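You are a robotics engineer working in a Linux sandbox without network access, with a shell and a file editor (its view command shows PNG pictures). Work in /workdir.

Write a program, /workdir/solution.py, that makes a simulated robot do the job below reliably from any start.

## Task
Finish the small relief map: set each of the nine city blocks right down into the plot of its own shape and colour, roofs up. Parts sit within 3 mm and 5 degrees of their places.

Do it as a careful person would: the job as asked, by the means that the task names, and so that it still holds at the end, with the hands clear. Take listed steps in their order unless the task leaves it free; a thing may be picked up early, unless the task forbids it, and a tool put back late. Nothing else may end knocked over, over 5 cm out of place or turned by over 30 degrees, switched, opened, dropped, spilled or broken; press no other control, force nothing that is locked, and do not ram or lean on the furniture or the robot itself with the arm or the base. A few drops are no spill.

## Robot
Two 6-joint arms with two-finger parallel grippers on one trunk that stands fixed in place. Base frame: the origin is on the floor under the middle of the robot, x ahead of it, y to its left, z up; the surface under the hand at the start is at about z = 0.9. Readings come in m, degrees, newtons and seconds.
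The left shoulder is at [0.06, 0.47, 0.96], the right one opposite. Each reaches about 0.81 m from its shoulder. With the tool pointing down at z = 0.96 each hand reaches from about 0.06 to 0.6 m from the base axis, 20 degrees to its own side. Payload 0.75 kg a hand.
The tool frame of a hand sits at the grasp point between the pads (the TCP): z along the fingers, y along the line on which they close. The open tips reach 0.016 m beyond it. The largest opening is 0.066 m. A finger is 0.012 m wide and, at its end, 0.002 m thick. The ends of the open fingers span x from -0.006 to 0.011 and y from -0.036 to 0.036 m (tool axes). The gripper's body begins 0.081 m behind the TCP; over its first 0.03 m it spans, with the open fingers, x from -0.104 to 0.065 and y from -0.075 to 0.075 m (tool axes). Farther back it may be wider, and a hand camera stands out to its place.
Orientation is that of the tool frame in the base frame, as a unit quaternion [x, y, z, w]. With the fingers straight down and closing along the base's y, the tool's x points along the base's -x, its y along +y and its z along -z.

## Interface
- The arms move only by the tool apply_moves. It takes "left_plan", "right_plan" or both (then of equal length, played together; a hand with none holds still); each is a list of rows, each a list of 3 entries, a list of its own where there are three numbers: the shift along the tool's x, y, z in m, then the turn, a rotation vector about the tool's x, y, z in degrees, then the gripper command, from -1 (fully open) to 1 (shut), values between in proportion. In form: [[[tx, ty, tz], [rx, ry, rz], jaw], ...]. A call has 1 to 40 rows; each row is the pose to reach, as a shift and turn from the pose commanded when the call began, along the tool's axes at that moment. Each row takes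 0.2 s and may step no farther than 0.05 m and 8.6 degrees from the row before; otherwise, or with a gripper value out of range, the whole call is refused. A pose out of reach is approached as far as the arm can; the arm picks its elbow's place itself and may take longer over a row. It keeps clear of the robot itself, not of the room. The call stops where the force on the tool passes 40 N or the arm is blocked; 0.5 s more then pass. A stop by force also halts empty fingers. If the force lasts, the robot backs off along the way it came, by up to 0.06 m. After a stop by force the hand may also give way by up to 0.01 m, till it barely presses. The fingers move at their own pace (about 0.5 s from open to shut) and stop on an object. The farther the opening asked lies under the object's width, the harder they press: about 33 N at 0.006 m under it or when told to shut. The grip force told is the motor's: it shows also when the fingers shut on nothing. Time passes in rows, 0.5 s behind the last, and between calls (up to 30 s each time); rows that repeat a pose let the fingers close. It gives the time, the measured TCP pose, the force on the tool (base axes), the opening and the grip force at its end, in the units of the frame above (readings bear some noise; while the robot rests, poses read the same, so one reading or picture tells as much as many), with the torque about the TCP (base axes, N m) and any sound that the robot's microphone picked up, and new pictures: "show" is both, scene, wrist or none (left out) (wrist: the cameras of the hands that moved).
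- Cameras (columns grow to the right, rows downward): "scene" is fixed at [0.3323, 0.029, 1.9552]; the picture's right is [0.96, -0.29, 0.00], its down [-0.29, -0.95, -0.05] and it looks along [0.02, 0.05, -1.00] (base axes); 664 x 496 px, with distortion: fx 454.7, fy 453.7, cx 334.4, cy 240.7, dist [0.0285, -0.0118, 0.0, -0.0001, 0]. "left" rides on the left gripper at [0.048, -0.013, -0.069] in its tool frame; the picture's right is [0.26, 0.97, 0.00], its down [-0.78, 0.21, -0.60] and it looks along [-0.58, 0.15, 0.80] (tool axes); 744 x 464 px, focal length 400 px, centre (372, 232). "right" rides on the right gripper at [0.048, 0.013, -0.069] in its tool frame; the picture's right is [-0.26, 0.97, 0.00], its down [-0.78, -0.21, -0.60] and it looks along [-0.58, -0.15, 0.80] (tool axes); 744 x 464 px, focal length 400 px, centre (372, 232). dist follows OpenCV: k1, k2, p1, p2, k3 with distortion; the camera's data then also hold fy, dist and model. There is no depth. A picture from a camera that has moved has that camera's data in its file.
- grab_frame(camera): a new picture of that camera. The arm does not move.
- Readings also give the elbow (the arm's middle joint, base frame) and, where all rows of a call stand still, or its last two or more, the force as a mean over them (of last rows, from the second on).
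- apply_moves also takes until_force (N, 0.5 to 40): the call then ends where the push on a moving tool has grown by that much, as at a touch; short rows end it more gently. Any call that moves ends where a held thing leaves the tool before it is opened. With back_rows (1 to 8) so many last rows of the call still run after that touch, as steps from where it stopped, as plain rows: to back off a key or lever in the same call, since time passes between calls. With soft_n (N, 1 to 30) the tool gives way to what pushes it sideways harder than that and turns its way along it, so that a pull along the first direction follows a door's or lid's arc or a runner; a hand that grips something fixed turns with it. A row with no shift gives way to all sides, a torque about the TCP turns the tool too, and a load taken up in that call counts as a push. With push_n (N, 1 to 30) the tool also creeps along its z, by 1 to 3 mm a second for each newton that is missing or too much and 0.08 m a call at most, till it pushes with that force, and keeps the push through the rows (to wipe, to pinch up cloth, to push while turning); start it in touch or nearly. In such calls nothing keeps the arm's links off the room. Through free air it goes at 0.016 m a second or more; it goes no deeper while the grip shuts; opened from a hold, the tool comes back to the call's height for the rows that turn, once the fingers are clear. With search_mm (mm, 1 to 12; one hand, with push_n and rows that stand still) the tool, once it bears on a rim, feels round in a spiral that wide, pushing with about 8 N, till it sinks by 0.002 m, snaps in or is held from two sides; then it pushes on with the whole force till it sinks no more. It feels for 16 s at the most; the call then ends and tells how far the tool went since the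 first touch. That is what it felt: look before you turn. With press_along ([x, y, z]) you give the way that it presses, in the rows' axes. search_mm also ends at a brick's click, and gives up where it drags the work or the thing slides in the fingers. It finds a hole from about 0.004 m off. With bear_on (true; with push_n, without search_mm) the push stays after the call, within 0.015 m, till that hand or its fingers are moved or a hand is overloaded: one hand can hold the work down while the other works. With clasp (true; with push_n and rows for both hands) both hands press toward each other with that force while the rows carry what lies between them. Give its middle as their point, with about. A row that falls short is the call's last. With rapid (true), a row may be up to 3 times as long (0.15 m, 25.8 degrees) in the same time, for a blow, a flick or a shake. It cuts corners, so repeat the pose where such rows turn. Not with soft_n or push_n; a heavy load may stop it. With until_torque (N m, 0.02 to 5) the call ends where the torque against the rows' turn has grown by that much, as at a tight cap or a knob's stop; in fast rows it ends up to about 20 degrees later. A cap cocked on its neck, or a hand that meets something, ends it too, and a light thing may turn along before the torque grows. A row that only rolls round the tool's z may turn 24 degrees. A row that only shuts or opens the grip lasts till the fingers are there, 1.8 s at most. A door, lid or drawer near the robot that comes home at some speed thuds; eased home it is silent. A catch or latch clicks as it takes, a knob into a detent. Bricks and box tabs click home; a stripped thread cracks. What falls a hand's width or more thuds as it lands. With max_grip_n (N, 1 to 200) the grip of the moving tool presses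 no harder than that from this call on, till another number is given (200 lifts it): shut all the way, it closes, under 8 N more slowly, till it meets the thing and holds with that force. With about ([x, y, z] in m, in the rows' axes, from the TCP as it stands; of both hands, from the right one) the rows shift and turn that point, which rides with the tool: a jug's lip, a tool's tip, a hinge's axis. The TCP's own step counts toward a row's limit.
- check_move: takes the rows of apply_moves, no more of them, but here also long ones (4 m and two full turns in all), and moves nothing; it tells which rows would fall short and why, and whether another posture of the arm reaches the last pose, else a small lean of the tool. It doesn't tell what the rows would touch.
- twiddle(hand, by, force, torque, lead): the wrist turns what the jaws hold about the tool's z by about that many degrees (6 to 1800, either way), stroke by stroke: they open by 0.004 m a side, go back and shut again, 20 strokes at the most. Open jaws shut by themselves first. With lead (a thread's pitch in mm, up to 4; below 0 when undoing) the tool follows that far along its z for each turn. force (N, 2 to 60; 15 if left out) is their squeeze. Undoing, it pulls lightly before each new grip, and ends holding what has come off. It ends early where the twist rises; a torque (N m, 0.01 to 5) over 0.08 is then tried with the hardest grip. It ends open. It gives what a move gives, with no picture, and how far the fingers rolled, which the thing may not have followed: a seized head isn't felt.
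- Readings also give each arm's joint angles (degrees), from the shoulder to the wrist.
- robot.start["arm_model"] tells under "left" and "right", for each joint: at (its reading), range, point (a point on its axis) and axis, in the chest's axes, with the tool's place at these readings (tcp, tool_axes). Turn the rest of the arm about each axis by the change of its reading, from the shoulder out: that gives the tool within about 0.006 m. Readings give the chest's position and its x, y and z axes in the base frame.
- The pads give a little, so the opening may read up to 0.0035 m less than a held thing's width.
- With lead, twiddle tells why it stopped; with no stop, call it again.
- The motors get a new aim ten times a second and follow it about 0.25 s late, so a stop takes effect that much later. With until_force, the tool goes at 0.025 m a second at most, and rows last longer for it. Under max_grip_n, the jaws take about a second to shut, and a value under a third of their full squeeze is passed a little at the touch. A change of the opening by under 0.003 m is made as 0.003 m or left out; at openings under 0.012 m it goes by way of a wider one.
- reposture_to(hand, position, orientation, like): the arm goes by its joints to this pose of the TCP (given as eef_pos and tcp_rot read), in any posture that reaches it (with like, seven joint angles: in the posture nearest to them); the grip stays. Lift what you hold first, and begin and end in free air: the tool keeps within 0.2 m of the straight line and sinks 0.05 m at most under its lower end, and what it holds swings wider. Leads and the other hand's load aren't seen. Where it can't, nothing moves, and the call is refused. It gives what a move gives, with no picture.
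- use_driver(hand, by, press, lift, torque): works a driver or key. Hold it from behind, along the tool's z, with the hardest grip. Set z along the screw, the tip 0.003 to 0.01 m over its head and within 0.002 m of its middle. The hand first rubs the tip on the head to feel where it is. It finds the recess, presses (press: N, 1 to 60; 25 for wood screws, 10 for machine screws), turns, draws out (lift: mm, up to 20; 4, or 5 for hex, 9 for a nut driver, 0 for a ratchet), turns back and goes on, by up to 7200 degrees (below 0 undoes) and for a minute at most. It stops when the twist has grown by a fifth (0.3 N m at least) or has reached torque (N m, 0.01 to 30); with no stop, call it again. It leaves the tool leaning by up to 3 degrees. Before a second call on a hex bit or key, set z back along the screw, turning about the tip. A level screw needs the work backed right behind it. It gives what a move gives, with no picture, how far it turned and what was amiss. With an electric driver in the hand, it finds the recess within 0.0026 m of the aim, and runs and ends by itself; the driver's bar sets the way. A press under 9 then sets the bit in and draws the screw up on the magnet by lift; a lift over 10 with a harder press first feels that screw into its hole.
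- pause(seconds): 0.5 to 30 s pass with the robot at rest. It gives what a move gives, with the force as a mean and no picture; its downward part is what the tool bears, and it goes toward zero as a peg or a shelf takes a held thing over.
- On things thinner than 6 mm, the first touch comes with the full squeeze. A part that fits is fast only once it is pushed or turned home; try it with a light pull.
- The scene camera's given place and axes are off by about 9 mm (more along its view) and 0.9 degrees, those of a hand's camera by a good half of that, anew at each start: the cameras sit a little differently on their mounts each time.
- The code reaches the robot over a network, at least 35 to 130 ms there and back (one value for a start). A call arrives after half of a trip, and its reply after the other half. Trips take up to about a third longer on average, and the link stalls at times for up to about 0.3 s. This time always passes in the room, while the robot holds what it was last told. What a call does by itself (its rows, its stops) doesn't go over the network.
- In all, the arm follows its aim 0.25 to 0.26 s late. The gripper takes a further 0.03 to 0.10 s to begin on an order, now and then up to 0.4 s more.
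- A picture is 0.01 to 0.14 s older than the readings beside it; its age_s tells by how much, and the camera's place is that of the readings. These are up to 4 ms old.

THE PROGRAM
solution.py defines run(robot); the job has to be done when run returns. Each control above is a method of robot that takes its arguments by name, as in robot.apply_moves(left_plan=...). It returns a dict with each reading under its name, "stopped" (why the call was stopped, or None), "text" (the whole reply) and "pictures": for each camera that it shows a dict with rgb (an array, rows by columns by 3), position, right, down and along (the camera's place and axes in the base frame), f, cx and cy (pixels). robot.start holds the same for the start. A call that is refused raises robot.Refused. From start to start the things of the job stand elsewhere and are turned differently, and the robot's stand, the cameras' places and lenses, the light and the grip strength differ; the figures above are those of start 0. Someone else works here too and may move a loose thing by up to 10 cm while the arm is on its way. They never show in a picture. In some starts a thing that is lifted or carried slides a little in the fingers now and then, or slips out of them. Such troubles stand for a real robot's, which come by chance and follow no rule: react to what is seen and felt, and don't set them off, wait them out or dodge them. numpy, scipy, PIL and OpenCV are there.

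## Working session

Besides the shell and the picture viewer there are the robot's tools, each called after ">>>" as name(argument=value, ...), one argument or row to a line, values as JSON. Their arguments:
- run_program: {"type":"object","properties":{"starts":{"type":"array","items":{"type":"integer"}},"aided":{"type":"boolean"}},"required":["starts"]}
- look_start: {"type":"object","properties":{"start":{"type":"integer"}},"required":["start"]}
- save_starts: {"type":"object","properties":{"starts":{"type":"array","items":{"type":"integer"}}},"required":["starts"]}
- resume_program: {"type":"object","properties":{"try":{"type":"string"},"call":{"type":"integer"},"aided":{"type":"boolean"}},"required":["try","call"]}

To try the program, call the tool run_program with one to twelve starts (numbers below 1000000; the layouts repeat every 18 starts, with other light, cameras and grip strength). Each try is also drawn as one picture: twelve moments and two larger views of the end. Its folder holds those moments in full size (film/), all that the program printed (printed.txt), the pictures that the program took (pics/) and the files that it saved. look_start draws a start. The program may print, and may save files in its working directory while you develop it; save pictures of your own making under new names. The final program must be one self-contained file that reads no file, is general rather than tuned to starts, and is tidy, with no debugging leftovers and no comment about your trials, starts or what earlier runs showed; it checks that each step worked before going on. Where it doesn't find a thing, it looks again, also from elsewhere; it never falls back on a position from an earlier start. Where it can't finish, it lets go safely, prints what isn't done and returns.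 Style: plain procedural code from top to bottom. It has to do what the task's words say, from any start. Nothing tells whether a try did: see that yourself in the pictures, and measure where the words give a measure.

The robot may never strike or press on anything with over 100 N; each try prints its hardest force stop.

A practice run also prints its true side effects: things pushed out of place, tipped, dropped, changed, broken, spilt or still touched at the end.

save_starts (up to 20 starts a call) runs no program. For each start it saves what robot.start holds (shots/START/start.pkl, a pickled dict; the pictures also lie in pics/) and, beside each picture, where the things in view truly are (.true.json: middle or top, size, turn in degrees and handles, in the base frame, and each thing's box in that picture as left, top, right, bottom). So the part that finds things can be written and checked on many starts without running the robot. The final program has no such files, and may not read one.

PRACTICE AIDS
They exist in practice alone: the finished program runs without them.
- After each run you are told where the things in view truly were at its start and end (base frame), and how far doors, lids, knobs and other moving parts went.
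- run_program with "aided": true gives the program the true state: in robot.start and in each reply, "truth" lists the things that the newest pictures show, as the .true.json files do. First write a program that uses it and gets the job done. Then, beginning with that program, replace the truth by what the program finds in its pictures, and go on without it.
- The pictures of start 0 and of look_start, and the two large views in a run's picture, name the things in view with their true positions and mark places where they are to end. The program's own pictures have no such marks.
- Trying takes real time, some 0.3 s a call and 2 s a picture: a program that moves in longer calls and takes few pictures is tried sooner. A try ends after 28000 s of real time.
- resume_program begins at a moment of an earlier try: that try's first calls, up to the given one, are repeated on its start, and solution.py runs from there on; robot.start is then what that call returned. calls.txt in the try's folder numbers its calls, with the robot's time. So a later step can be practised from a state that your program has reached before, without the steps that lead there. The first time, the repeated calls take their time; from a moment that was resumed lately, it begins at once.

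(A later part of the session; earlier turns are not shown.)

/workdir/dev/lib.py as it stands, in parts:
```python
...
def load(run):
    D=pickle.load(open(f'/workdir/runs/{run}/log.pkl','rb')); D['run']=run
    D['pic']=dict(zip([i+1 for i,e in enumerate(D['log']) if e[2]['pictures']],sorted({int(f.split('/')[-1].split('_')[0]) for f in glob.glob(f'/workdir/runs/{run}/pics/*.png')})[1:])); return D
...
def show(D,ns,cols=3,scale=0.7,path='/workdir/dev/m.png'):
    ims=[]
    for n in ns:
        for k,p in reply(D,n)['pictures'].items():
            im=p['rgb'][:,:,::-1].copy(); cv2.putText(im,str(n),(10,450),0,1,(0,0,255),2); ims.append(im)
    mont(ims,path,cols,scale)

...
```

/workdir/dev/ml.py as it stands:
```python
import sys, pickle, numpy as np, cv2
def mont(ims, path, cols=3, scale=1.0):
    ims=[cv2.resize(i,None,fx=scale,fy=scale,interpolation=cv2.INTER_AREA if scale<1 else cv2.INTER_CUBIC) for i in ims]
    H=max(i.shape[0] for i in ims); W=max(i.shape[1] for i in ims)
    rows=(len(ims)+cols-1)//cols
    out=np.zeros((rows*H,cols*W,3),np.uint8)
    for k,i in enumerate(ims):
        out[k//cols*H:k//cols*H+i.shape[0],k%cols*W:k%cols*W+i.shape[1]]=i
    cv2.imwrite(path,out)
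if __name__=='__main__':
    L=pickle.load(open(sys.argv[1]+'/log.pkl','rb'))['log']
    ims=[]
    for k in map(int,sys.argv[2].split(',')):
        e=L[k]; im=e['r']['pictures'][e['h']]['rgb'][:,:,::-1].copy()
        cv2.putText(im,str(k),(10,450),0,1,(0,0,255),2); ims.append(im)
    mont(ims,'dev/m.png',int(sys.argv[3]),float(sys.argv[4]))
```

```bash
cd /workdir && cat src/d_plan.py
```

```text
# ---------------------------------------------------------------- planning
# 'world' holds the board's pose, the poses of the loose blocks, those of the
# seated ones about the board, and maps of the table.

def box_points(xs, ys, zs):
    return np.array([[x, y, z] for x in xs for y in ys for z in zs]) / 1000


HAND_POINTS = np.concatenate([
    box_points((-104, -80, -55), (-23, 0, 23), (-90, -135)), box_points((-32, 0, 32), (-76, -40, 0, 40, 76), (-78, -115)),
    box_points((35, 65), (-28, 0, 28), (-58, -95)), box_points((-20, 20), (-55, -30, 30, 55), (-40,)),
    box_points((-40, 40), (-40, 40), (-160, -210))])
TILTS = (20, 10, 0, -10, -20, -28, -35, -40)
CRUISE = TABLE + 0.085
GRIP_DEPTH = 0.009
# A block goes in corner first, with the two corners next to that one so much higher.
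RISE = 0.0055
MAP_CELL = 0.004
MAP_POINTS = plane_grid(150, 210, MAP_CELL, TABLE) + [0.45, 0, 0]


def pointing(place, yaw, tilt):
    """A tool pose with the fingers down; a negative tilt makes the camera look more steeply."""
    return frame(place=place) @ turn('z', yaw) @ turn('y', 180 - tilt)


def pinches_of(block):
    """(wedge angle, offset, width, middle, yaw) of the places where the fingers can close on two opposite sides."""
    sides, pinches = block['solids'][0, :4], []
    for first in (0, 1):
        pair, others = sides[first::2], sides[1 - first::2]
        across, wedge = unit(pair[0, :2] - pair[1, :2]), math.degrees(math.acos(-pair[0, :2] @ pair[1, :2]))
        for offset in (0, -0.012, 0.012):
            start = offset * np.array([-across[1], across[0]])
            ends = start + np.outer((pair[:, 3] - pair[:, :2] @ start) / (pair[:, :2] @ across), across)
            width, margin = np.linalg.norm(ends[0] - ends[1]), (others[:, 3] - ends @ others[:, :2].T).min()
            if wedge < 38 and width < OPEN - 0.008 and margin > 0.005:
                pinches.append((wedge, abs(offset), width, ends.mean(0), math.degrees(math.atan2(-across[0], across[1]))))
    return sorted(pinches, key=lambda pinch: pinch[0] + 1000 * pinch[1])


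def grasps_of(block):
    """Tool poses in the block's frame. The rough ones only serve to fetch a block from an awkward place."""
    grasps = []
    for rank, (wedge, offset, width, middle, yaw) in enumerate(pinches_of(block)):
        for flip, tilt, roll in itertools.product((0, 180), TILTS, (0, -12, 12, -20, 20)):
            rough = bool(rank or roll)
            if (rough and tilt not in (10, -10, -28, -40)) or (roll and offset):
                continue
            height = block['top'] - GRIP_DEPTH + 0.004 * abs(math.sin(math.radians(tilt))) + 0.0001 * abs(roll)
            pose = pointing([*middle, height], yaw + flip, tilt) @ turn('x', roll) @ shift(*-FINGERTIP)
            cost = ((tilt + 8) / 25) ** 2 + rough * (3 + (roll / 10) ** 2 + (wedge / 18) ** 2)
            grasps.append(dict(number=len(grasps), pose=pose, width=width + 0.0003 * abs(roll), rough=rough, cost=cost))
    return grasps


def turning_grasps_of(block):
    """Tool poses all round a block that has fallen over: on two of its sides, or on its roofs and its underside."""
    sides, thickness, grasps = block['solids'][0, :4], block['edges'][..., 2].max() - 0.001, []
    pinches = [pinch for pinch in pinches_of(block) if not pinch[1]]
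    for flip, angle in itertools.product((0, 180), range(0, 360, 10)):
        depth = 1 / (sides[:, :3] @ turn('z', angle)[:3, 0] / sides[:, 3]).max()
        flat = turn('z', angle) @ shift(max(depth - 0.016, 0), 0, thickness / 2) @ turn('y', -90) @ turn('z', 90 + flip)
        for pose, width, wedge in [(flat, thickness, 0)] + [(pointing([*middle, block['top'] / 2], yaw + flip, angle), width, wedge)
                                                           for wedge, _, width, middle, yaw in pinches]:
            grasps.append(dict(number=-1 - len(grasps), pose=pose @ shift(*-FINGERTIP), width=width, cost=(wedge / 18) ** 2))
    return grasps


GRASPS = [grasps_of(block) for block in BLOCKS]
TURNING_GRASPS = [turning_grasps_of(block) for block in BLOCKS]


def map_cells(points):
    cells = ((points[:, :2] - MAP_POINTS[0, 0, :2]) / MAP_CELL).round().astype(np.int32)
    return np.clip(cells, 0, np.array(MAP_POINTS.shape[1::-1]) - 1)


def disc(radius):
    return cv2.getStructuringElement(cv2.MORPH_ELLIPSE, (2 * radius + 1, 2 * radius + 1))


def things(world, but=None):
    """(model, pose) of the board and of every block whose place is known."""
    poses = {**world['loose'], **{index: world['board'] @ pose for index, pose in world['seated'].items()}}
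    return [(BOARD, world['board'])] + [(BLOCKS[index], pose) for index, pose in poses.items() if index != but]


def solids_of(world, but=None):
    return np.concatenate([NOTHING] + [moved(pose, model['solids']) for model, pose in things(world, but)[1:]])


def map_known(world, but=None):
    """Heights of the board and the blocks."""
    heights = np.zeros(MAP_POINTS.shape[:2], np.float32)
    for model, pose in things(world, but):
        corners = apply(pose, model['edges'][:, 0])
        patch = cv2.fillConvexPoly(np.zeros_like(heights), cv2.convexHull(map_cells(corners)), corners[:, 2].max() - TABLE)
        heights = np.maximum(heights, patch)
    world['known'] = cv2.dilate(heights, disc(1))


def map_clutter(world, view):
    """From the scene picture: where the table is bare, and how high other things on it may reach."""
    image, to_camera = view['image'], inverse(view['pose'])
    around = np.concatenate([np.linspace(*side, 30) for side in ring(inset(BOARD['quad'], -0.03), 0)])
    hue = np.r_[np.median(hue_of(sample(image, project(view, apply(to_camera @ world['board'], around)))), 0), 0.15]
    like_table = likeness(image, hue)
    table = cv2.morphologyEx(np.uint8(like_table > 0), cv2.MORPH_OPEN, disc(4))
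    top = cv2.fillConvexPoly(np.zeros_like(table), cv2.convexHull(cv2.findNonZero(table)), 1)
    logs = np.log(image + 20)
    sharp = np.hypot(cv2.Sobel(logs, cv2.CV_32F, 1, 0), cv2.Sobel(logs, cv2.CV_32F, 0, 1)).max(2) > 0.32
    paper = (likeness(image, HUES['grey']) > -0.5) & (image.min(2) > np.median(image[table > 0].max(1)))
    ours = np.zeros_like(table)
    for model, pose in things(world):
        cv2.fillConvexPoly(ours, cv2.convexHull(np.int32(project(view, apply(to_camera @ pose, model['edges'][:, 0])))), 1)
    ours = cv2.dilate(ours, disc(9))
    busy = np.uint8(sharp | ~((like_table > -0.9) | paper)) & cv2.erode(top, disc(3)) & (1 - ours)
    _, labels, stats, _ = cv2.connectedComponentsWithStats(busy)
    busy &= stats[labels, cv2.CC_STAT_AREA] > 80
    solid = cv2.morphologyEx(cv2.morphologyEx(busy, cv2.MORPH_CLOSE, disc(14)), cv2.MORPH_OPEN, disc(6))
    standing, heights = 1, np.zeros(MAP_POINTS.shape[:2], np.float32)
    for z in np.arange(0.02, 0.2, 0.02):
        standing &= sample(solid, project(view, apply(to_camera, MAP_POINTS + [0, 0, z])))
        heights += 0.022 * standing
    world['clutter'] = cv2.dilate(heights, disc(4))
    pixels = project(view, apply(to_camera, MAP_POINTS))
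    world['bare'] = sample(top & (1 - (solid | busy)) & (ours | ~paper), pixels) & in_picture(view, pixels)


def strain(rig, hand, pose):
    """How near the arm is to its limits in this pose; infinite beyond them."""
    q = joints(hand, pose) - rig[hand]['offsets']
    room = np.minimum(q - JOINT_LOW, JOINT_HIGH - q)
    if room.min() < 0:
        return math.inf
    return float((2 * np.maximum(1 - room / [12, 12, 40, 40, 16, 12], 0) ** 2 + 8 * np.maximum(1 - room / 4, 0) ** 2).sum())


def hindrance(world, pose):
    """Infinite where the hand's body meets the table, the board or a block; high where it may meet something else."""
    points = apply(pose, HAND_POINTS)
    column, row = map_cells(points).T
    heights = points[:, 2] - TABLE
    if (heights < world['known'][row, column] + 0.008).any():
        return math.inf
    return 1.5 * float((heights < world['clutter'][row, column]).sum())


def above(pose):
    """Where the hand waits before and after working at this pose."""
    return raised(pose, 0.028) @ shift(0, 0, -0.03)


def work_cost(rig, world, hand, pose):
    cost = max(strain(rig, hand, pose), strain(rig, hand, raised(pose, 0.02)))
    return cost + hindrance(world, pose) if cost < math.inf else cost


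def finger_points(pose, opening):
    half = 500 * min(opening, OPEN)
    outline = [box_points((-2 - rise / 3, 3.5, 9 + rise / 5), np.outer((-1, 1), (half, half + 2 + rise * 0.43)).flat, (15.4 - rise,))
               for rise in (0, 8, 16)]
    return apply(pose, np.concatenate(outline))


def off_table(pose, width):
    """Whether the hand stays off the table when its fingers stand round something this wide."""
    return apply(pose, HAND_POINTS)[:, 2].min() > TABLE + 0.008 and finger_points(pose, width + 0.012)[:, 2].min() > TABLE + 0.0005


def finger_room(world, index, pose, width):
    """How much wider than the block the fingers may be at this pose without meeting the board or another block."""
    solids = np.concatenate([solids_of(world, index), moved(world['board'], BOARD['solids'])])
    return next((extra for extra in (0.016, 0.012, 0.008, 0.005) if not inside(solids, finger_points(pose, width + extra), extra / 10)), 0)


def standpoints(rig, world, hand, point, distance):
    """Tool poses from which the camera sees the point between the fingers, the best first."""
    sight = apply(rig[hand]['mount'], np.array([0, -0.15 * distance, distance]))
    leans = [(-35, 0), (-20, 0), (-5, 0), (10, 0), (10, 0.05), (10, 0.1)]
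    poses = [((tilt + 35) / 40 + 60 * back, pointing(point - back * turn('z', yaw)[:3, 0], yaw, tilt) @ shift(*-sight))
             for yaw in range(0, 360, 20) for tilt, back in leans]
    costs = [(cost + strain(rig, hand, pose) + hindrance(world, pose), pose) for cost, pose in poses]
    return ranked(costs)


def swing(rig, hand, start, goal):
    """Poses from start to goal with the joints turning evenly, but never sagging on the way."""
    q0, q1 = joints(hand, start), joints(hand, goal)
    parts = np.linspace(0, 1, 2 + int(np.abs(q1 - q0).max() / 4.5))[1:]
    poses = [forward(hand, q0 + (q1 - q0) * part) for part in parts]
    return [raised(pose, max(start[2, 3] + (goal[2, 3] - start[2, 3]) * part - pose[2, 3], 0)) for part, pose in zip(parts, poses)]


def route(rig, world, hand, start, goal, level):
    """Poses from start to goal, within reach and clear of things; if level, a held block does not lean on the way."""
    spin, best = spin_between(hand, start, goal), (math.inf, None)
    middle = (start[:3, 3] + goal[:3, 3]) / 2
    ways = [(0.0, [(goal, spin)])]
    for radius in (0.43, 0.36, 0.5):
        for rise in (0.0, 0.06, 0.14):
            via = np.r_[SHOULDERS[hand][:2] + radius * unit(middle[:2] - SHOULDERS[hand][:2]), middle[2] + rise]
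            before, after = frame(start[:3, :3], via), frame(goal[:3, :3], via)
            ways.append((1 + 20 * rise, [(frame((turn('z', spin / 2) @ start)[:3, :3], via), spin / 2), (goal, spin / 2)]))
            ways.append((1.5 + 20 * rise, [(before, 0), (after, spin), (goal, 0)]))
    for cost, legs in sorted(ways, key=first_of):
        if cost > best[0]:
            break
        path = [start]
        for pose, part in legs:
            path += line(path[-1], pose, part) if level else swing(rig, hand, path[-1], pose)
        q = np.array([joints(hand, pose) - rig[hand]['offsets'] for pose in path])
        cost += 20 * max(np.maximum(JOINT_LOW - q, q - JOINT_HIGH).max() + 1, 0) + max(np.abs(np.diff(q, axis=0)).max() - 20, 0)
        cost += max(min(hindrance(world, pose), 40) for pose in path[1:])
        best = min(best, (cost, path[1:]), key=first_of)
    return best[1]


def travel(rig, world, hand, goal, level=False, height=CRUISE):
    """Up to the height, across, and down to the goal. Later moves count from where the arm has come to rest."""
    for _ in range(2):
        start = aim_of(rig, hand)
        first, last = (raised(pose, max(height - pose[2, 3], 0)) for pose in (start, goal))
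        arrived = play(rig, hand, line(start, first) + route(rig, world, hand, first, last, level) + line(last, goal) + [goal])
        rig[hand]['aim'] = joints(hand, read_pose(rig, hand))
        if arrived or rig['reply']['stopped']:
            break


def park(rig, world, hand):
    """Take a hand out of the way. Returns whether it got there."""
    rest = pointing([0.2, 1.06 * SHOULDERS[hand][1], 1.15], 0, 0)
    for _ in range(3):
        if np.linalg.norm((tool_pose(rig, hand) - rest)[:3, 3]) < 0.04:
            return True
        travel(rig, world, hand, rest)
    return np.linalg.norm((tool_pose(rig, hand) - rest)[:3, 3]) < 0.1


def approach(rig, world, hand, goal):
    """Bring the open hand to the goal, once the other one is out of the way."""
    if park(rig, world, HANDS[1 - HANDS.index(hand)]):
        rig[hand]['opening'] = OPEN
        travel(rig, world, hand, goal)


def tilted(block, corner, gap, height, part=1.0):
    """A block's pose about its seat, leaning toward a corner that is this high and this far from both its walls."""
    quad = block['quad']
    tip, axis = quad[corner], unit(quad[(corner + 1) % 4] - quad[corner - 1])
    angle = part * math.asin(RISE / abs(np.linalg.det([axis, tip - quad[corner - 1]])))
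    return shift(*inset(quad, gap)[corner], height) @ twist(np.r_[0, 0, 0, angle * axis, 0]) @ shift(*-tip, 0)


def dip_cost(rig, world, hand, index, grip, corner):
    """Of leading a block into its plot by this corner, with the tool at 'grip' in the block's frame."""
    block = BLOCKS[index]
    return work_cost(rig, world, hand, world['board'] @ block['seat'] @ tilted(block, corner, 0.001, 0) @ grip)


def ranked(entries):
    return sorted([entry for entry in entries if entry[0] < math.inf], key=first_of)


def picks_of(rig, world, index, grasps):
    """(cost, hand, grasp) of the ways to take the block from where it lies, the cheapest first."""
    picks = []
    for hand, grasp in itertools.product(HANDS, grasps):
        pose = world['loose'][index] @ grasp['pose']
        cost = grasp['cost'] + work_cost(rig, world, hand, pose) + 2 * world['failed'].count(('pick', index, hand, grasp['number']))
        if cost < math.inf and off_table(pose, grasp['width']):
            room = finger_room(world, index, pose, grasp['width'])
            picks.append((cost + 100 * (0.016 - room) + 12 * (room == 0), hand, grasp))
    return ranked(picks)


def places_of(rig, world, index):
    """(cost, hand, grasp) of the ways to set the block in with a choice of two corners, the cheapest first."""
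    places = []
    for hand, grasp in itertools.product(HANDS, [grasp for grasp in GRASPS[index] if not grasp['rough']]):
        cost = 2 * work_cost(rig, world, hand, world['board'] @ BLOCKS[index]['seat'] @ grasp['pose'])
        dips = sorted(dip_cost(rig, world, hand, index, grasp['pose'], corner) for corner in range(4))
        places.append((cost + dips[0] + min(dips[1], 8) + 3 * world['failed'].count(('place', index, hand, grasp['number'])), hand, grasp))
    return ranked(places)


def free_spots(world, index, hands, margin):
    """Places on the bare table with room for the block, those that suit these hands first."""
    free = cv2.distanceTransform(np.uint8(world['bare'] & (world['known'] == 0)), cv2.DIST_L2, 5) * MAP_CELL
    room = free[::4, ::4] - np.linalg.norm(BLOCKS[index]['quad'], axis=1).max()
    spots, room = MAP_POINTS[::4, ::4, :2][room > 0.008], room[room > 0.008]
    reach = np.max([np.abs(np.linalg.norm(spots - SHOULDERS[hand][:2], axis=1) - 0.43) for hand in hands], 0)
    way = np.linalg.norm(spots - world['board'][:2, 3], axis=1)
    return spots[np.argsort(reach + 0.2 * way + 3 * np.maximum(margin - room, 0))]


def best_stop(rig, world, index, picks, places):
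    """(cost, pick, pose) of the best place on the table to put the block down and take it anew for its plot."""
    best = (math.inf, None, None)
    for hands in sorted({(pick[1], place[1]) for pick in picks for place in places}):
        first, second = ([entry for entry in entries if entry[1] == hand][:16] for entries, hand in zip((picks, places), hands))
        if first[0][0] + second[0][0] > best[0]:
            continue
        for (x, y), yaw in itertools.product(free_spots(world, index, hands, 0.02)[:12], range(0, 360, 15)):
            pose = lying(x, y, yaw)
            ahead = min(cost + grasp['cost'] + work_cost(rig, world, hand, pose @ grasp['pose']) for cost, hand, grasp in second)
            for pick in [pick for pick in first if ahead + pick[0] < best[0]]:
                cost = ahead + pick[0] + work_cost(rig, world, pick[1], pose @ pick[2]['pose'])
                best = min(best, (cost, pick, pose), key=first_of)
    return best


def best_turn(rig, world, index, picks):
    """(cost, pick, pose) of the best way to let a fallen block go with its roofs turned up as far as the hand can lean."""
    ways, best = [], (math.inf, None, None)
    for pick, tilt, roll in itertools.product(picks, range(-60, 61, 10), range(-45, 46, 15)):
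        pose = frame((pointing((0, 0, 0), 0, tilt) @ turn('x', roll) @ inverse(pick[2]['pose']))[:3, :3])
        pose = raised(pose, TABLE - apply(pose, BLOCKS[index]['edges'][:, 0])[:, 2].min())
        ways.append((pick[0] + 15 * (1 - pose[2, 2]) + 60 * (pose[2, 3] - TABLE) + math.hypot(tilt, roll) / 60, pick, pose))
    spots = {hand: free_spots(world, index, [hand], 0.05)[:6] for hand in HANDS}
    for cost, pick, pose in ranked(ways):
        if cost < best[0] and off_table(pose @ pick[2]['pose'], pick[2]['width']):
            for (x, y), yaw in itertools.product(spots[pick[1]], range(0, 360, 20)):
                placed = shift(x, y, 0) @ turn('z', yaw) @ pose
                best = min(best, (cost + work_cost(rig, world, pick[1], placed @ pick[2]['pose']), pick, placed), key=first_of)
    return best


def lies_over(world, index, outline):
    """Whether a loose block reaches over this part of the board."""
    space = moved(world['board'], prism(outline, FLOOR, 0.2)[None])
    return inside(space, apply(world['loose'][index], np.r_[BLOCKS[index]['edges'][:, 0], BLOCKS[index]['patch']]))


def plan_block(rig, world, index):
    """(cost, hand, grasp, whether that grasp goes straight to the plot) for the next carry of a block."""
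    map_known(world, but=index)
    picks = picks_of(rig, world, index, GRASPS[index]) if lean(world['loose'][index]) < 50 else []
    places, delay = places_of(rig, world, index), 4 + 3 * world['stops'].count(index)
    covered = any(lies_over(world, other, inset(corners_of(PLOTS[index][2]), -0.006)) for other in world['loose'] if other != index)
    plans = [(cost + more, hand, grasp, True) for cost, hand, grasp in picks for more, other, same in places
             if other == hand and same is grasp and not covered]
    best, stop = min(plans, key=first_of, default=(math.inf, None, None, False)), (math.inf, None, None)
    if not picks:
        stop = best_turn(rig, world, index, picks_of(rig, world, index, TURNING_GRASPS[index]))
    elif places and best[0] > delay + picks[0][0] + places[0][0]:
        stop = best_stop(rig, world, index, picks, places)
    return (stop[0] + delay, *stop[1][1:], False) if stop[0] + delay < best[0] else best
```

```bash
cd /workdir && cat dev/lib.py; ls runs | tail -20; grep -n "LOST\|fallen\|!!\|=== block\|FAULT" runs/022_start34/notes.txt | cut -c1-220
```

```text
import sys,pickle,json,glob,time
sys.path.insert(0,'/workdir/dev')
for _f in sorted(glob.glob('/workdir/src/[a-y]_*.py')): exec(compile(open(_f).read(),_f,'exec'))
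from ml import mont
def note(*a): pass
def dd(A,B): return diff(A,B)
np.set_printoptions(precision=2,suppress=True,linewidth=190)
SZ={('g',70):0,('p',82):1,('o',70):2,('p',59):3,('o',84):4,('g',71):5,('o',58):6,('g',82):7,('p',73):8}
def truth_poses(things):
    out={}
    for t in things:
        if 'board' in t['name']: out['board']=lying(*t['centre'][:2],t['yaw'])
        if 'block' in t['name'] and 'size' in t and (t['name'][0],round(t['size'][0]*1000)) in SZ:
            b=SZ[t['name'][0],round(t['size'][0]*1000)]; q=BLOCKS[b]['quad']
            out[b]=lying(*t['centre'][:2],t['yaw'])@shift(*(-(q.max(0)+q.min(0))/2),0)
    return out
def draw(view,model,pose,im=None,col=(0,255,0),z=1,others=NOTHING):
    if im is None: im=cv2.resize(view['image'][:,:,::-1].astype(np.uint8),None,fx=z,fy=z,interpolation=cv2.INTER_CUBIC)
    T=inverse(view['pose'])@pose
    P,_,_=edge_points(view,model,T,np.concatenate([view['fingers'],moved(inverse(view['pose']),others)]),3*np.linalg.norm(T[:3,3])/400/z)
    for u in project(view,apply(T,P)):
        u=(u+0.5)*z-0.5; cv2.circle(im,(int(round(u[0])),int(round(u[1]))),0,col,-1)
    return im
def diff(A,B):
    v=untwist(inverse(A)@B); return np.r_[v[:3]*1000,np.degrees(v[3:])]
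def load(run):
    D=pickle.load(open(f'/workdir/runs/{run}/log.pkl','rb')); D['run']=run
    D['pic']=dict(zip([i+1 for i,e in enumerate(D['log']) if e[2]['pictures']],sorted({int(f.split('/')[-1].split('_')[0]) for f in glob.glob(f'/workdir/runs/{run}/pics/*.png')})[1:])); return D
def reply(D,n):
    r=dict(D['log'][n-1][2]); r['pictures']={k:dict(p,rgb=cv2.imread(f"/workdir/runs/{D['run']}/pics/{D['pic'][n]:03d}_{k}.png")[:,:,::-1]) for k,p in r['pictures'].items()}
    return r
def show(D,ns,cols=3,scale=0.7,path='/workdir/dev/m.png'):
    ims=[]
    for n in ns:
        for k,p in reply(D,n)['pictures'].items():
            im=p['rgb'][:,:,::-1].copy(); cv2.putText(im,str(n),(10,450),0,1,(0,0,255),2); ims.append(im)
    mont(ims,path,cols,scale)

def view_of(D,n):
    V=D['views'][n]; v=make_view(reply(D,n)['pictures'][V['hand']]); v.update(pose=V['pose'],fingers=V['fingers']); return v,V,dict({k:(x.copy() if isinstance(x,dict) else x) for k,x in V['world'].items()},guessed=set())
016_start20
016_start21
016_start22
016_start24
016_start25
016_start26
016_start27
016_start28
016_start30
016_start33
020_start31
020_start32
021_start31
021_start32
022_start2
022_start23
022_start34
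022_start35
022_start37
022_start9
23:[31] === block 8 right True 0.0 [0.17 0.  ] seated []
33:[41] FAULT perch
37:[50] === block 2 right True 0.0 [0.17 0.  ] seated [8]
42:[58] FAULT board
65:[79] === block 4 right True 0.1 [0.17 0.  ] seated [2, 8]
95:[111] === block 6 right True 0.5 [0.34 0.  ] seated [2, 4, 8]
125:[147] === block 7 left True 0.7 [0.47 0.  ] seated [2, 4, 6, 8]
135:[160] FAULT dropboard
136:[164]   LOST 7 [ 0.41 -0.04  1.02]
144:[169] === block 7 right True 0.0 [0.17 0.  ] seated [2, 4, 6, 8]
170:[205] === block 3 left True 0.9 [0.47 0.  ] seated [2, 4, 6, 7, 8]
200:[243] === block 0 right True 1.4 [0.47 0.  ] seated [2, 3, 4, 6, 7, 8]
210:[255] FAULT dropboard
211:[259]   LOST 0 [ 0.48 -0.05  1.  ]
217:[264] === block 0 right True 1.6 [0.47 0.  ] seated [2, 3, 4, 6, 7, 8]
222:[276]    !! stopped in row 5 (right hand): the held thing left the tool; the commanded pose is now the measured one ['stopped in row 5 (right hand): the held thing left the tool; the commanded pose is now the measure
223:[277]   LOST 0 [ 0.49 -0.08  1.  ]
232:[283]     fallen 0 0.73 (array([ 0.5 , -0.02,  0.92]), 179)
237:[286]     fallen 0 0.76 (array([ 0.5 , -0.08,  0.95]), 90)
248:[293]     fallen 0 0.59 (array([ 0.42, -0.11,  0.92]), 179)
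253:[296]     fallen 0 0.57 (array([ 0.43, -0.12,  0.94]), 179)
264:[303]     fallen 0 0.61 (array([ 0.5 , -0.08,  0.93]), 88)
269:[306]     fallen 0 0.61 (array([ 0.5 , -0.08,  0.94]), 90)
272:[308] === block 5 left False 4.0 [0.17 0.  ] seated [2, 3, 4, 6, 7, 8]
281:[324] === block 5 right True 0.0 [0.17 0.  ] seated [2, 3, 4, 6, 7, 8]
307:[356] === block 1 left False 4.3 [0.17 0.  ] seated [2, 3, 4, 5, 6, 7, 8]
316:[372] === block 1 right True 0.3 [0.34 0.  ] seated [2, 3, 4, 5, 6, 7, 8]
342:[407] === block 1 right True 0.6 [0.47 0.  ] seated [2, 3, 4, 5, 6, 7, 8]
360:[429]    !! stopped in row 2 (right hand): the force on the tool passed its limit at 40 N (the readings are from after the stop); the commanded pose is now the measured one ['stops so far: 1, the hardest at 40 N', 's
377:[442]    !! stopped in row 2 (right hand): the force on the tool passed its limit at 52 N (the readings are from after the stop); the commanded pose is now the measured one ['stops so far: 2, the hardest at 52 N', 's
388:[459] === block 1 right True 1.2 [0.57 0.  ] seated [2, 3, 4, 5, 6, 7, 8]
402:[475]    !! stopped in row 2 (right hand): the force on the tool passed its limit at 40 N (the readings are from after the stop); the commanded pose is now the measured one ['stops so far: 3, the hardest at 52 N', 's
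423:[490]    !! stopped in row 2 (right hand): the force on the tool passed its limit at 40 N (the readings are from after the stop); the commanded pose is now the measured one ['stops so far: 4, the hardest at 52 N', 's
434:[505] === block 1 right True 1.4 [-0.34  0.  ] seated [2, 3, 4, 5, 6, 7, 8]
452:[524]    !! stopped in row 2 (right hand): the force on the tool passed its limit at 40 N (the readings are from after the stop); the commanded pose is now the measured one ['stops so far: 5, the hardest at 52 N', 's
469:[547] === block 1 right True 1.6 [0.64 0.  ] seated [2, 3, 4, 5, 6, 7, 8]
495:[584] === block 1 right True 1.7 [0.17 0.  ] seated [2, 3, 4, 5, 6, 7, 8]
513:[611] === block 1 right True 3.3 [0.34 0.  ] seated [2, 3, 4, 5, 6, 7, 8]
539:[654] === block 1 right True 3.3 [-0.17  0.  ] seated [2, 3, 4, 5, 6, 7, 8]
569:[688] === block 0 right False 6.2 [0.47 0.  ] seated [1, 2, 3, 4, 5, 6, 7, 8]
574:[695]     fallen 0 0.43 (array([ 0.56, -0.43,  0.95]), 90)
576:[697]     fallen 0 0.43 (array([ 0.62, -0.49,  0.94]), 173)
579:[700] === block 0 left True 3.4 [0.64 0.  ] seated [1, 2, 3, 4, 5, 6, 7, 8]
584:[707]     fallen 0 0.65 (array([0.42, 0.36, 0.92]), 83)
586:[709]     fallen 0 0.55 (array([0.42, 0.34, 0.94]), 171)
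589:[711] === block 0 left True 4.8 [0.57 0.  ] seated [1, 2, 3, 4, 5, 6, 7, 8]
594:[718]     fallen 0 0.57 (array([0.42, 0.36, 0.92]), 178)
596:[721]     fallen 0 0.47 (array([0.27, 0.42, 0.92]), 170)
599:[723] === block 0 right True 1.5 [0.47 0.  ] seated [1, 2, 3, 4, 5, 6, 7, 8]
604:[729]     fallen 0 0.53 (array([ 0.18, -0.54,  0.92]), 176)
606:[731]     fallen 0 0.52 (array([ 0.18, -0.47,  0.92]), 93)
613:[739]     fallen 0 0.56 (array([ 0.38, -0.18,  0.94]), 172)
616:[742]     fallen 0 0.49 (array([ 0.42, -0.12,  0.94]), 92)
621:[747]     fallen 0 0.48 (array([ 0.5 , -0.13,  0.93]), 91)
624:[749]     fallen 0 0.50 (array([ 0.66, -0.12,  0.94]), 95)
627:[754]     fallen 0 0.00 None
629:[756]     fallen 0 0.30 (array([ 0.45, -0.2 ,  0.94]), 89)
632:[761]     fallen 0 0.61 (array([ 0.62, -0.35,  0.94]), 91)
634:[764]     fallen 0 0.57 (array([ 0.64, -0.35,  0.92]), 177)
637:[769]     fallen 0 0.37 (array([ 0.26, -0.54,  0.93]), 96)
639:[772]     fallen 0 0.42 (array([ 0.26, -0.54,  0.93]), 96)
642:[777]     fallen 0 0.54 (array([ 0.56, -0.45,  0.92]), 176)
644:[780]     fallen 0 0.55 (array([ 0.56, -0.54,  0.92]), 179)
647:[786]     fallen 0 0.62 (array([0.47, 0.04, 0.94]), 85)
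649:[789]     fallen 0 0.53 (array([0.4 , 0.04, 0.94]), 99)
653:[797] === block 0 right True 2.0 [0.57 0.  ] seated [1, 2, 3, 4, 5, 6, 7, 8]
663:[808] FAULT dropboard
664:[812]   LOST 0 [ 0.52 -0.06  1.01]
669:[817]     fallen 0 0.97 (array([ 0.57, -0.05,  0.92]), 177)
671:[819] === block 0 right False 33.0 [0.77 0.  ] seated [1, 2, 3, 4, 5, 6, 7, 8]
682:[840]     fallen 0 0.86 (array([ 0.45, -0.28,  0.93]), 90)
683:[840] === block 0 right False 9.5 [0.87 0.  ] seated [1, 2, 3, 4, 5, 6, 7, 8]
693:[859] === block 0 right True 2.0 [0.57 0.  ] seated [1, 2, 3, 4, 5, 6, 7, 8]
```

```bash
cd /workdir && awk -F'[][]' '$2>=295 && $2<=312' runs/022_start9/notes.txt | cut -c1-260; nproc
```

```text
[298]     held 0.86 [-0.03 -0.01  0.01 -0.02  0.11  0.01]
[298]     board 0.78 [ 0.05  0.17  0.95  0.05  0.09 -0.13]
[298]    rel [ 0.28 -0.4   5.75 -2.65  2.67 -0.08] F [2.3, 7.2, 7.0]
[298]    snug [-0.48  0.51] [2.9  5.95 6.48]
[303]     held 0.86 [-0.02 -0.01 -0.   -0.03  0.02 -0.  ]
[303]     board 0.81 [ 0.49  0.45  0.92  0.07 -0.07  0.06]
[303]    rel [-0.02 -0.53  5.02 -2.34  2.7  -0.11] F [-0.6, 5.2, 11.6]
[303]    deep [-0.3   0.67] [2.24 5.08 5.9 ] yaw -0.16
[308]     held 0.86 [ 0.04 -0.02  0.02 -0.05 -0.19 -0.01]
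[308]     board 0.80 [ 0.01  0.28  1.04  0.04 -0.07 -0.09]
[308]    rel [ 0.19 -0.36  4.38 -1.81  1.9  -0.12] F [-11.8, -3.3, 9.5]
[308]    deep [-0.41  0.47] [2.38 4.49 4.93] yaw -0.15
[309]    !! stopped in row 2 (right hand): the force on the tool passed its limit at 40 N (the readings are from after the stop); the commanded pose is now the measured one ['stops so far: 1, the hardest at 40 N', 'stopped in row 2 (right hand): the force on t
[311]     block 4 0.98 [-0.27  2.09 -0.5   0.34  0.27  0.47]
[311]     board 0.82 [0.17 1.95 0.88 0.08 0.06 0.24]
[311]    released [-0.46  0.18 -0.35  0.3   0.14  0.23]
[311] === block 0 right False 6.1 [0.17 0.  ] seated [1, 3, 4, 5, 7, 8]
2
```

```bash
cd /workdir && cat > dev/t2.py <<'E'
exec(open('/workdir/dev/lib.py').read())
D=load('022_start9')
for n in range(296,312):
    name,kw,r=D['log'][n-1]
    p=kw.get('right_plan')
    print(n,len(p),np.round(p[-1][0],4),np.round(p[-1][1],2),round(p[-1][2],2),r['right_eef_pos'],r['right_ft_force'],r['right_torque'],r['right_width'],r['right_finger_force'],r['right_joint angles'],r['stopped'])
print(D['log'][308][2]['text'])
show(D,[303,308,311],3,0.8)
E
python dev/t2.py
```

```text
296 2 [-0.  0.  0.] [-0.09 -0.09  0.07] 1.0 [0.4504, 0.0329, 0.9309] [-2.9, 2.5, 3.7] [-0.08, -0.09, 0.1] 0.0456 30.8 [43.4, 46.9, 0.0, 49.2, 32.8, 64.0, 117.4] None
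297 2 [-0.  0.  0.] [-0.09 -0.09  0.07] 1.0 [0.4504, 0.0329, 0.9306] [-1.8, 4.3, 4.6] [-0.09, -0.03, 0.17] 0.0456 30.8 [43.5, 46.8, 0.0, 49.2, 32.4, 63.9, 117.4] None
298 1 [ 0. -0. -0.] [-0.  0. -0.] 1.0 [0.4505, 0.0329, 0.9306] [2.3, 7.2, 7.0] [-0.22, -0.07, 0.21] 0.0456 30.7 [43.5, 46.8, 0.0, 49.2, 32.3, 63.9, 117.5] None
299 2 [-0.  0.  0.] [ 0.1  -0.55  0.18] 1.0 [0.4506, 0.033, 0.9307] [0.5, 6.6, 8.6] [-0.2, -0.01, 0.08] 0.0454 30.6 [43.5, 46.8, 0.0, 49.3, 32.3, 63.7, 117.6] None
300 2 [-0.  0.  0.] [-0.04 -0.31 -0.33] 1.0 [0.4507, 0.0331, 0.9305] [-8.3, -1.2, 8.6] [-0.05, -0.21, -0.06] 0.0454 30.6 [43.6, 46.8, 0.0, 49.3, 32.1, 63.7, 117.5] None
301 2 [-0.  0.  0.] [-0.07 -0.25  0.17] 1.0 [0.4506, 0.0328, 0.9299] [-2.2, 5.9, 10.9] [-0.16, -0.08, -0.05] 0.0454 30.5 [43.6, 46.8, 0.0, 49.3, 32.1, 63.7, 117.5] None
302 2 [-0.  0.  0.] [-0.09 -0.16 -0.04] 1.0 [0.4507, 0.0328, 0.9299] [0.5, 7.3, 12.5] [-0.21, -0.13, -0.07] 0.0454 30.5 [43.6, 46.7, 0.0, 49.3, 32.0, 63.6, 117.4] None
303 1 [ 0.  0. -0.] [-0.  0. -0.] 1.0 [0.4507, 0.0328, 0.9299] [-0.6, 5.2, 11.6] [-0.21, -0.14, -0.04] 0.0454 31.2 [43.6, 46.7, 0.0, 49.4, 32.0, 63.6, 117.4] None
304 2 [-0.  0.  0.] [-0.18 -0.3   0.12] 1.0 [0.4509, 0.0329, 0.9298] [-13.1, -6.7, 8.3] [0.03, -0.35, 0.03] 0.0454 30.5 [43.7, 46.7, 0.0, 49.2, 31.5, 63.6, 117.7] None
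305 2 [-0.  0.  0.] [-0.07 -0.21 -0.12] 1.0 [0.4509, 0.0329, 0.9298] [-7.0, 0.6, 9.7] [-0.16, -0.17, 0.12] 0.0454 30.8 [43.7, 46.7, 0.0, 49.2, 31.5, 63.6, 117.7] None
306 2 [-0.  0.  0.] [-0.07 -0.21 -0.12] 1.0 [0.451, 0.0328, 0.9296] [-11.7, -3.9, 9.5] [0.03, -0.33, 0.01] 0.0454 30.7 [43.8, 46.7, 0.0, 49.2, 31.2, 63.6, 117.8] None
307 2 [-0.  0.  0.] [-0.06 -0.15  0.25] 1.0 [0.451, 0.0328, 0.9296] [-13.8, -4.2, 8.4] [0.04, -0.3, -0.07] 0.0454 31.2 [43.8, 46.8, 0.0, 49.1, 31.1, 63.6, 117.8] None
308 1 [-0. -0.  0.] [ 0.  0. -0.] 1.0 [0.4511, 0.0328, 0.9296] [-11.8, -3.3, 9.5] [0.06, -0.34, -0.07] 0.0454 30.7 [43.8, 46.8, 0.0, 49.1, 31.0, 63.6, 117.8] None
309 3 [ 0. -0.  0.] [ 0.  0. -0.] -0.56 [0.4525, 0.0331, 0.9321] [9.4, 8.0, 2.3] [-0.12, 0.13, -0.08] 0.0512 0.0 [43.7, 46.4, 0.0, 49.4, 31.2, 63.1, 117.9] stopped in row 2 (right hand): the force on the tool passed its limit at 40 N (the readings are from after the stop); the commanded pose is now the measured one
310 5 [ 0.02  0.   -0.06] [-0.98  0.31  0.27] -0.56 [0.4529, 0.0135, 0.978] [0.6, 0.7, -5.3] [0.14, -0.06, 0.04] 0.0514 0.1 [42.3, 42.4, 0.0, 47.8, 30.0, 69.3, 120.3] None
311 1 [ 0. -0. -0.] [-0. -0. -0.] -0.56 [0.453, 0.0135, 0.9784] [1.6, 1.5, -5.3] [0.14, -0.07, 0.01] 0.0514 0.1 [42.3, 42.4, 0.0, 47.8, 30.0, 69.3, 120.3] None
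time_s: 636.7
left_eef_pos: [0.1856, 0.504, 1.1434]
left_tcp_rot: [-0.038, 0.999, 0.002, -0.015]
left_ft_force: [-0.3, -1.4, 0.4]
left_mean force: [0.18, 0.08, -0.7]
left_torque: [-0.01, 0.04, 0.04]
left_width: 0.0398
left_finger_force: 0.0
left_joint angles: [-14.2, -39.0, 0.0, 107.0, -0.6, 113.6, -10.2]
left_elbow: [-0.078, 0.4349, 1.2311]
right_eef_pos: [0.4525, 0.0331, 0.9321]
right_tcp_rot: [0.632, 0.709, 0.214, -0.226]
right_ft_force: [9.4, 8.0, 2.3]
right_mean force: [-11.65, -4.42, 11.16]
right_torque: [-0.12, 0.13, -0.08]
right_width: 0.0512
right_finger_force: 0.0
right_joint angles: [43.7, 46.4, 0.0, 49.4, 31.2, 63.1, 117.9]
right_elbow: [0.2471, -0.2911, 1.1238]
right joints allow a turn about the tool's z of: [50.0, -290.0]
chest position: [0.0, -0.0002, 0.9601]
chest axes: [[1.0, 0.0, 0.0], [0.0, 1.0, 0.0], [0.0, 0.0, 1.0]]
stops so far: 1, the hardest at 40 N
stopped in row 2 (right hand): the force on the tool passed its limit at 40 N (the readings are from after the stop); the commanded pose is now the measured one
```

```bash
cd /workdir && cat > dev/t2.py <<'E'
exec(open('/workdir/dev/lib.py').read())
D=load('022_start34')
ns=[n for n in D['views'] if 277<=n<=307 or 384<=n<=410]
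print(ns)
show(D,ns[:12],4,0.6)
E
python dev/t2.py; awk -F'[][]' '$2>=276 && $2<=306' runs/022_start34/notes.txt | cut -c1-160;  awk -F'[][]' '$2>=372 && $2<=445' runs/022_start34/notes.txt | cut -c1-160
```

```text
[277, 280, 283, 286, 290, 293, 296, 300, 303, 306, 385, 389, 392, 395, 399, 410]
[276]    !! stopped in row 5 (right hand): the held thing left the tool; the commanded pose is now the measured one ['stopped in row 5 (right hand): the held th
[277]   LOST 0 [ 0.49 -0.08  1.  ]
[280]     board 0.92 [-0.08 -0.   -0.1   0.25  0.   -0.05]
[280]     hunt 0 0.55 (array([ 0.38, -0.06,  0.94]), 34)
[280]     hunt 1 -1.00 None
[280]     hunt 5 -1.00 None
[283]     board 0.90 [ 0.01  0.1   0.3   0.    0.09 -0.01]
[283]     hunt 0 0.65 (array([ 0.5 , -0.01,  0.91]), 6)
[283]     hunt 1 -1.00 None
[283]     hunt 5 -1.00 None
[283]     fallen 0 0.73 (array([ 0.5 , -0.02,  0.92]), 179)
[286]     board 0.91 [-0.12 -0.06  0.15 -0.03  0.06  0.03]
[286]     hunt 0 0.60 (array([ 0.5 , -0.01,  0.91]), 8)
[286]     hunt 1 -1.00 None
[286]     hunt 5 -1.00 None
[286]     fallen 0 0.76 (array([ 0.5 , -0.08,  0.95]), 90)
[288] scene board 0.78 [-1.25  3.12  9.34  0.23  0.14  0.06]
[288]   scene block 0 0.58 [ 0.43 -0.13] 85.0688289139651
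[290]     board 0.87 [ 0.2   0.11 -0.05 -0.04 -0.06 -0.07]
[290]     hunt 0 0.60 (array([ 0.42, -0.12,  0.94]), 21)
[290]     hunt 1 -1.00 None
[290]     hunt 5 -1.00 None
[293]     board 0.89 [-0.26 -0.03  0.25  0.02  0.13  0.08]
[293]     hunt 0 0.59 (array([ 0.43, -0.13,  0.93]), 1)
[293]     hunt 1 -1.00 None
[293]     hunt 5 -1.00 None
[293]     fallen 0 0.59 (array([ 0.42, -0.11,  0.92]), 179)
[296]     board 0.87 [ 0.57 -0.03 -0.13  0.09 -0.01  0.03]
[296]     hunt 0 0.67 (array([ 0.43, -0.13,  0.93]), 14)
[296]     hunt 1 -1.00 None
[296]     hunt 5 -1.00 None
[296]     fallen 0 0.57 (array([ 0.43, -0.12,  0.94]), 179)
[298] scene board 0.78 [-1.75  3.06  9.29  0.24  0.14  0.03]
[298]   scene block 0 0.56 [0.51 0.01] -94.88351453427431
[300]     board 0.87 [-0.98 -0.57 -0.14  0.05  0.01  0.04]
[300]     hunt 0 0.73 (array([ 0.5 , -0.  ,  0.91]), 1)
[300]     hunt 1 -1.00 None
[300]     hunt 5 0.24 (array([0.56, 0.05, 0.9 ]), 1)
[303]     board 0.89 [ 0.01  0.38  0.31  0.11  0.07 -0.14]
[303]     hunt 0 0.63 (array([ 0.5 , -0.  ,  0.91]), 2)
[303]     hunt 1 -1.00 None
[303]     hunt 5 -1.00 None
[303]     fallen 0 0.61 (array([ 0.5 , -0.08,  0.93]), 88)
[306]     board 0.85 [-0.58 -0.79 -0.71  0.12  0.19  0.23]
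[306]     hunt 0 0.60 (array([0.49, 0.02, 0.92]), 5)
[306]     hunt 1 -1.00 None
[306]     hunt 5 -1.00 None
[306]     fallen 0 0.61 (array([ 0.5 , -0.08,  0.94]), 90)
[372] === block 1 right True 0.3 [0.34 0.  ] seated [2, 3, 4, 5, 6, 7, 8]
[375]     block 1 0.95 [-0.27 -0.24  0.1  -0.19  0.07  0.34]
[375]    lead [ 0.07  0.01 -0.19 -0.    0.    0.  ]
[379]    at grasp [ 1.02  0.51  0.04  0.29 -0.05 -0.22] 0.016
[380]    width 42.2 43.1
[382]     held 0.90 [  4.35   0.47  -6.8   -0.4  -13.36   0.47]
[385]     held 0.87 [ 0.03  0.02 -0.06  0.5   0.08  0.04]
[385]     board 0.92 [ 0.24 -0.2   0.37 -0.01 -0.01  0.33]
[385]    rel [17.6   0.19 46.82 -0.62  0.37 -0.48] F [14.5, 7.0, 0.4]
[385]   corner 0 4.0
[389]     held 0.86 [ 1.02 -1.14  1.53 -3.22 -2.21  0.61]
[389]     board 0.82 [ 0.5   0.09  0.61  0.02 -0.14 -0.06]
[389]    rel [ 3.48  4.18 37.02  2.43 -5.09 -0.08] F [-3.9, -5.2, 24.3]
[389]    above [-1.06  2.2  22.92 -0.99  2.3  21.73 -1.17  2.18 24.4 ]
[392]     held 0.88 [ 1.03 -1.58  3.19 -5.82 -3.   -0.71]
[392]     board 0.79 [ 0.13  0.22  0.74  0.12 -0.15  0.04]
[392]    rel [ 1.61  7.61 36.69  0.1  -6.17 -1.63] F [2.9, -1.3, 39.5]
[392]    above [-3.25  6.71 22.36 -2.11  6.08 20.18 -3.74  4.61 25.63]
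[395]     held 0.86 [ 1.25 -0.13  0.14 -1.   -4.56 -1.35]
[395]     board 0.81 [-0.14 -0.1   0.99  0.26 -0.14 -0.09]
[395]    rel [-1.55 10.18 36.33  3.74 -8.36 -2.38] F [-2.2, -1.4, 13.2]
[395]    above [-6.3  10.07 19.5  -4.99  8.81 20.97 -7.28  6.54 25.32]
[396]   put down [0.3  0.04 0.9 ] -164.66098514054954 0
[399]     held 0.84 [ 0.16  1.75 -2.86  5.6  -0.3   0.38]
[402]    down [-0.9  -0.27  1.21  0.04 -2.23 -0.14]
[407] scene board 0.79 [-2.11  2.98 10.15  0.24  0.17  0.08]
[407] === block 1 right True 0.6 [0.47 0.  ] seated [2, 3, 4, 5, 6, 7, 8]
[410]     block 1 0.95 [-0.17  0.36  0.27 -0.1   0.01 -0.21]
[410]    lead [ 0.05  0.   -0.09 -0.    0.    0.  ]
[415]    at grasp [ 1.25 -0.21 -0.17  0.22  0.23  0.08] 0.016
[416]    width 42.2 43.1
[418]     held 0.91 [ 0.12 -0.25 -0.11 -0.53 -0.46 -0.06]
[421]     held 0.87 [0.02 0.06 0.1  0.45 0.22 0.01]
[421]     board 0.84 [-0.4  -0.55  0.25 -0.04 -0.06  0.19]
[421]    rel [15.54  1.42 48.22 -0.38  0.39  0.11] F [13.2, 8.7, 1.0]
[421]   corner 0 4.0
[425]     held 0.87 [ 0.19 -0.24  0.11 -0.64 -0.38  0.13]
[425]     board 0.80 [ 0.03  0.74  0.64  0.11 -0.05 -0.16]
[425]    rel [-1.67  0.54 36.24  6.16 -3.48  0.22] F [-5.0, -1.9, 26.1]
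[425]    above [-6.2  -1.52 22.38 -6.33 -1.51 22.93 -6.1  -1.21 21.14]
[428]     held 0.86 [ 0.6  -0.31  3.78 -0.79 -0.03  0.36]
[428]     board 0.80 [ 0.56  0.16  0.75  0.28 -0.16 -0.08]
[428]    rel [-1.91  0.41 35.58  5.71 -3.46  0.35] F [-7.0, -1.8, 36.7]
[428]    above [-6.41 -1.77 21.85 -6.62 -1.65 22.08 -6.29 -1.26 20.64]
[429]    !! stopped in row 2 (right hand): the force on the tool passed its limit at 40 N (the readings are from after the stop); the commanded pose is now the 
[431]     held 0.86 [ 0.12 -0.03  2.94  0.02 -0.09 -0.19]
[431]     board 0.81 [-0.44 -0.27  0.85  0.22 -0.1  -0.  ]
[431]    rel [-0.99  0.85 35.58  6.15 -4.54 -0.6 ] F [-7.0, -5.9, 7.5]
[431]    above [-5.66 -0.56 20.97 -5.31 -1.   22.06 -5.76 -1.49 21.17]
[434]     held 0.88 [ 0.01  0.1   0.02  0.31 -0.03  0.01]
[434]     board 0.85 [-0.2  -0.37  0.3  -0.11 -0.01  0.21]
[434]    rel [14.84  0.83 52.38  0.41 -0.3  -0.64] F [12.1, 9.0, 0.7]
[434]   corner 1 4.1
[438]     held 0.86 [ 1.67  0.   -0.26 -0.23 -7.6  -0.37]
[438]     board 0.77 [ 0.44  0.4   0.76  0.2  -0.14 -0.24]
[438]    rel [-6.21  6.01 35.08  6.11 -2.41 -1.42] F [-4.6, -6.3, 23.7]
[438]    above [-2.51  2.23 24.69 -2.43  4.64 16.58 -1.6   2.82 23.2 ]
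[441]     held 0.83 [ 1.63 -0.33 10.02 -3.2  -4.1   0.57]
[441]     board 0.75 [-0.13 -0.18  0.5  -0.05  0.03  0.12]
[441]    rel [-5.19  3.06 35.07  1.73 -1.52  0.14] F [5.3, 1.1, 34.4]
[441]    above [-0.92  0.29 25.77 -1.08  0.37 18.29 -1.21  0.47 21.05]
[442]    !! stopped in row 2 (right hand): the force on the tool passed its limit at 52 N (the readings are from after the stop); the commanded pose is now the 
[444]     held 0.82 [ 0.3  -0.12  0.78 -0.31 -1.7  -0.3 ]
[444]     board 0.73 [-0.34  0.1   0.29 -0.03  0.03  0.07]
[444]    rel [-5.43  3.61 35.8   2.4  -2.75 -0.1 ] F [-8.5, -8.7, 13.4]
[444]    above [-1.26  0.67 27.08 -1.33  1.14 17.94 -1.36  0.94 22.41]
[445]   put down [ 0.44 -0.28  0.91] 142.9353409546157 13
```

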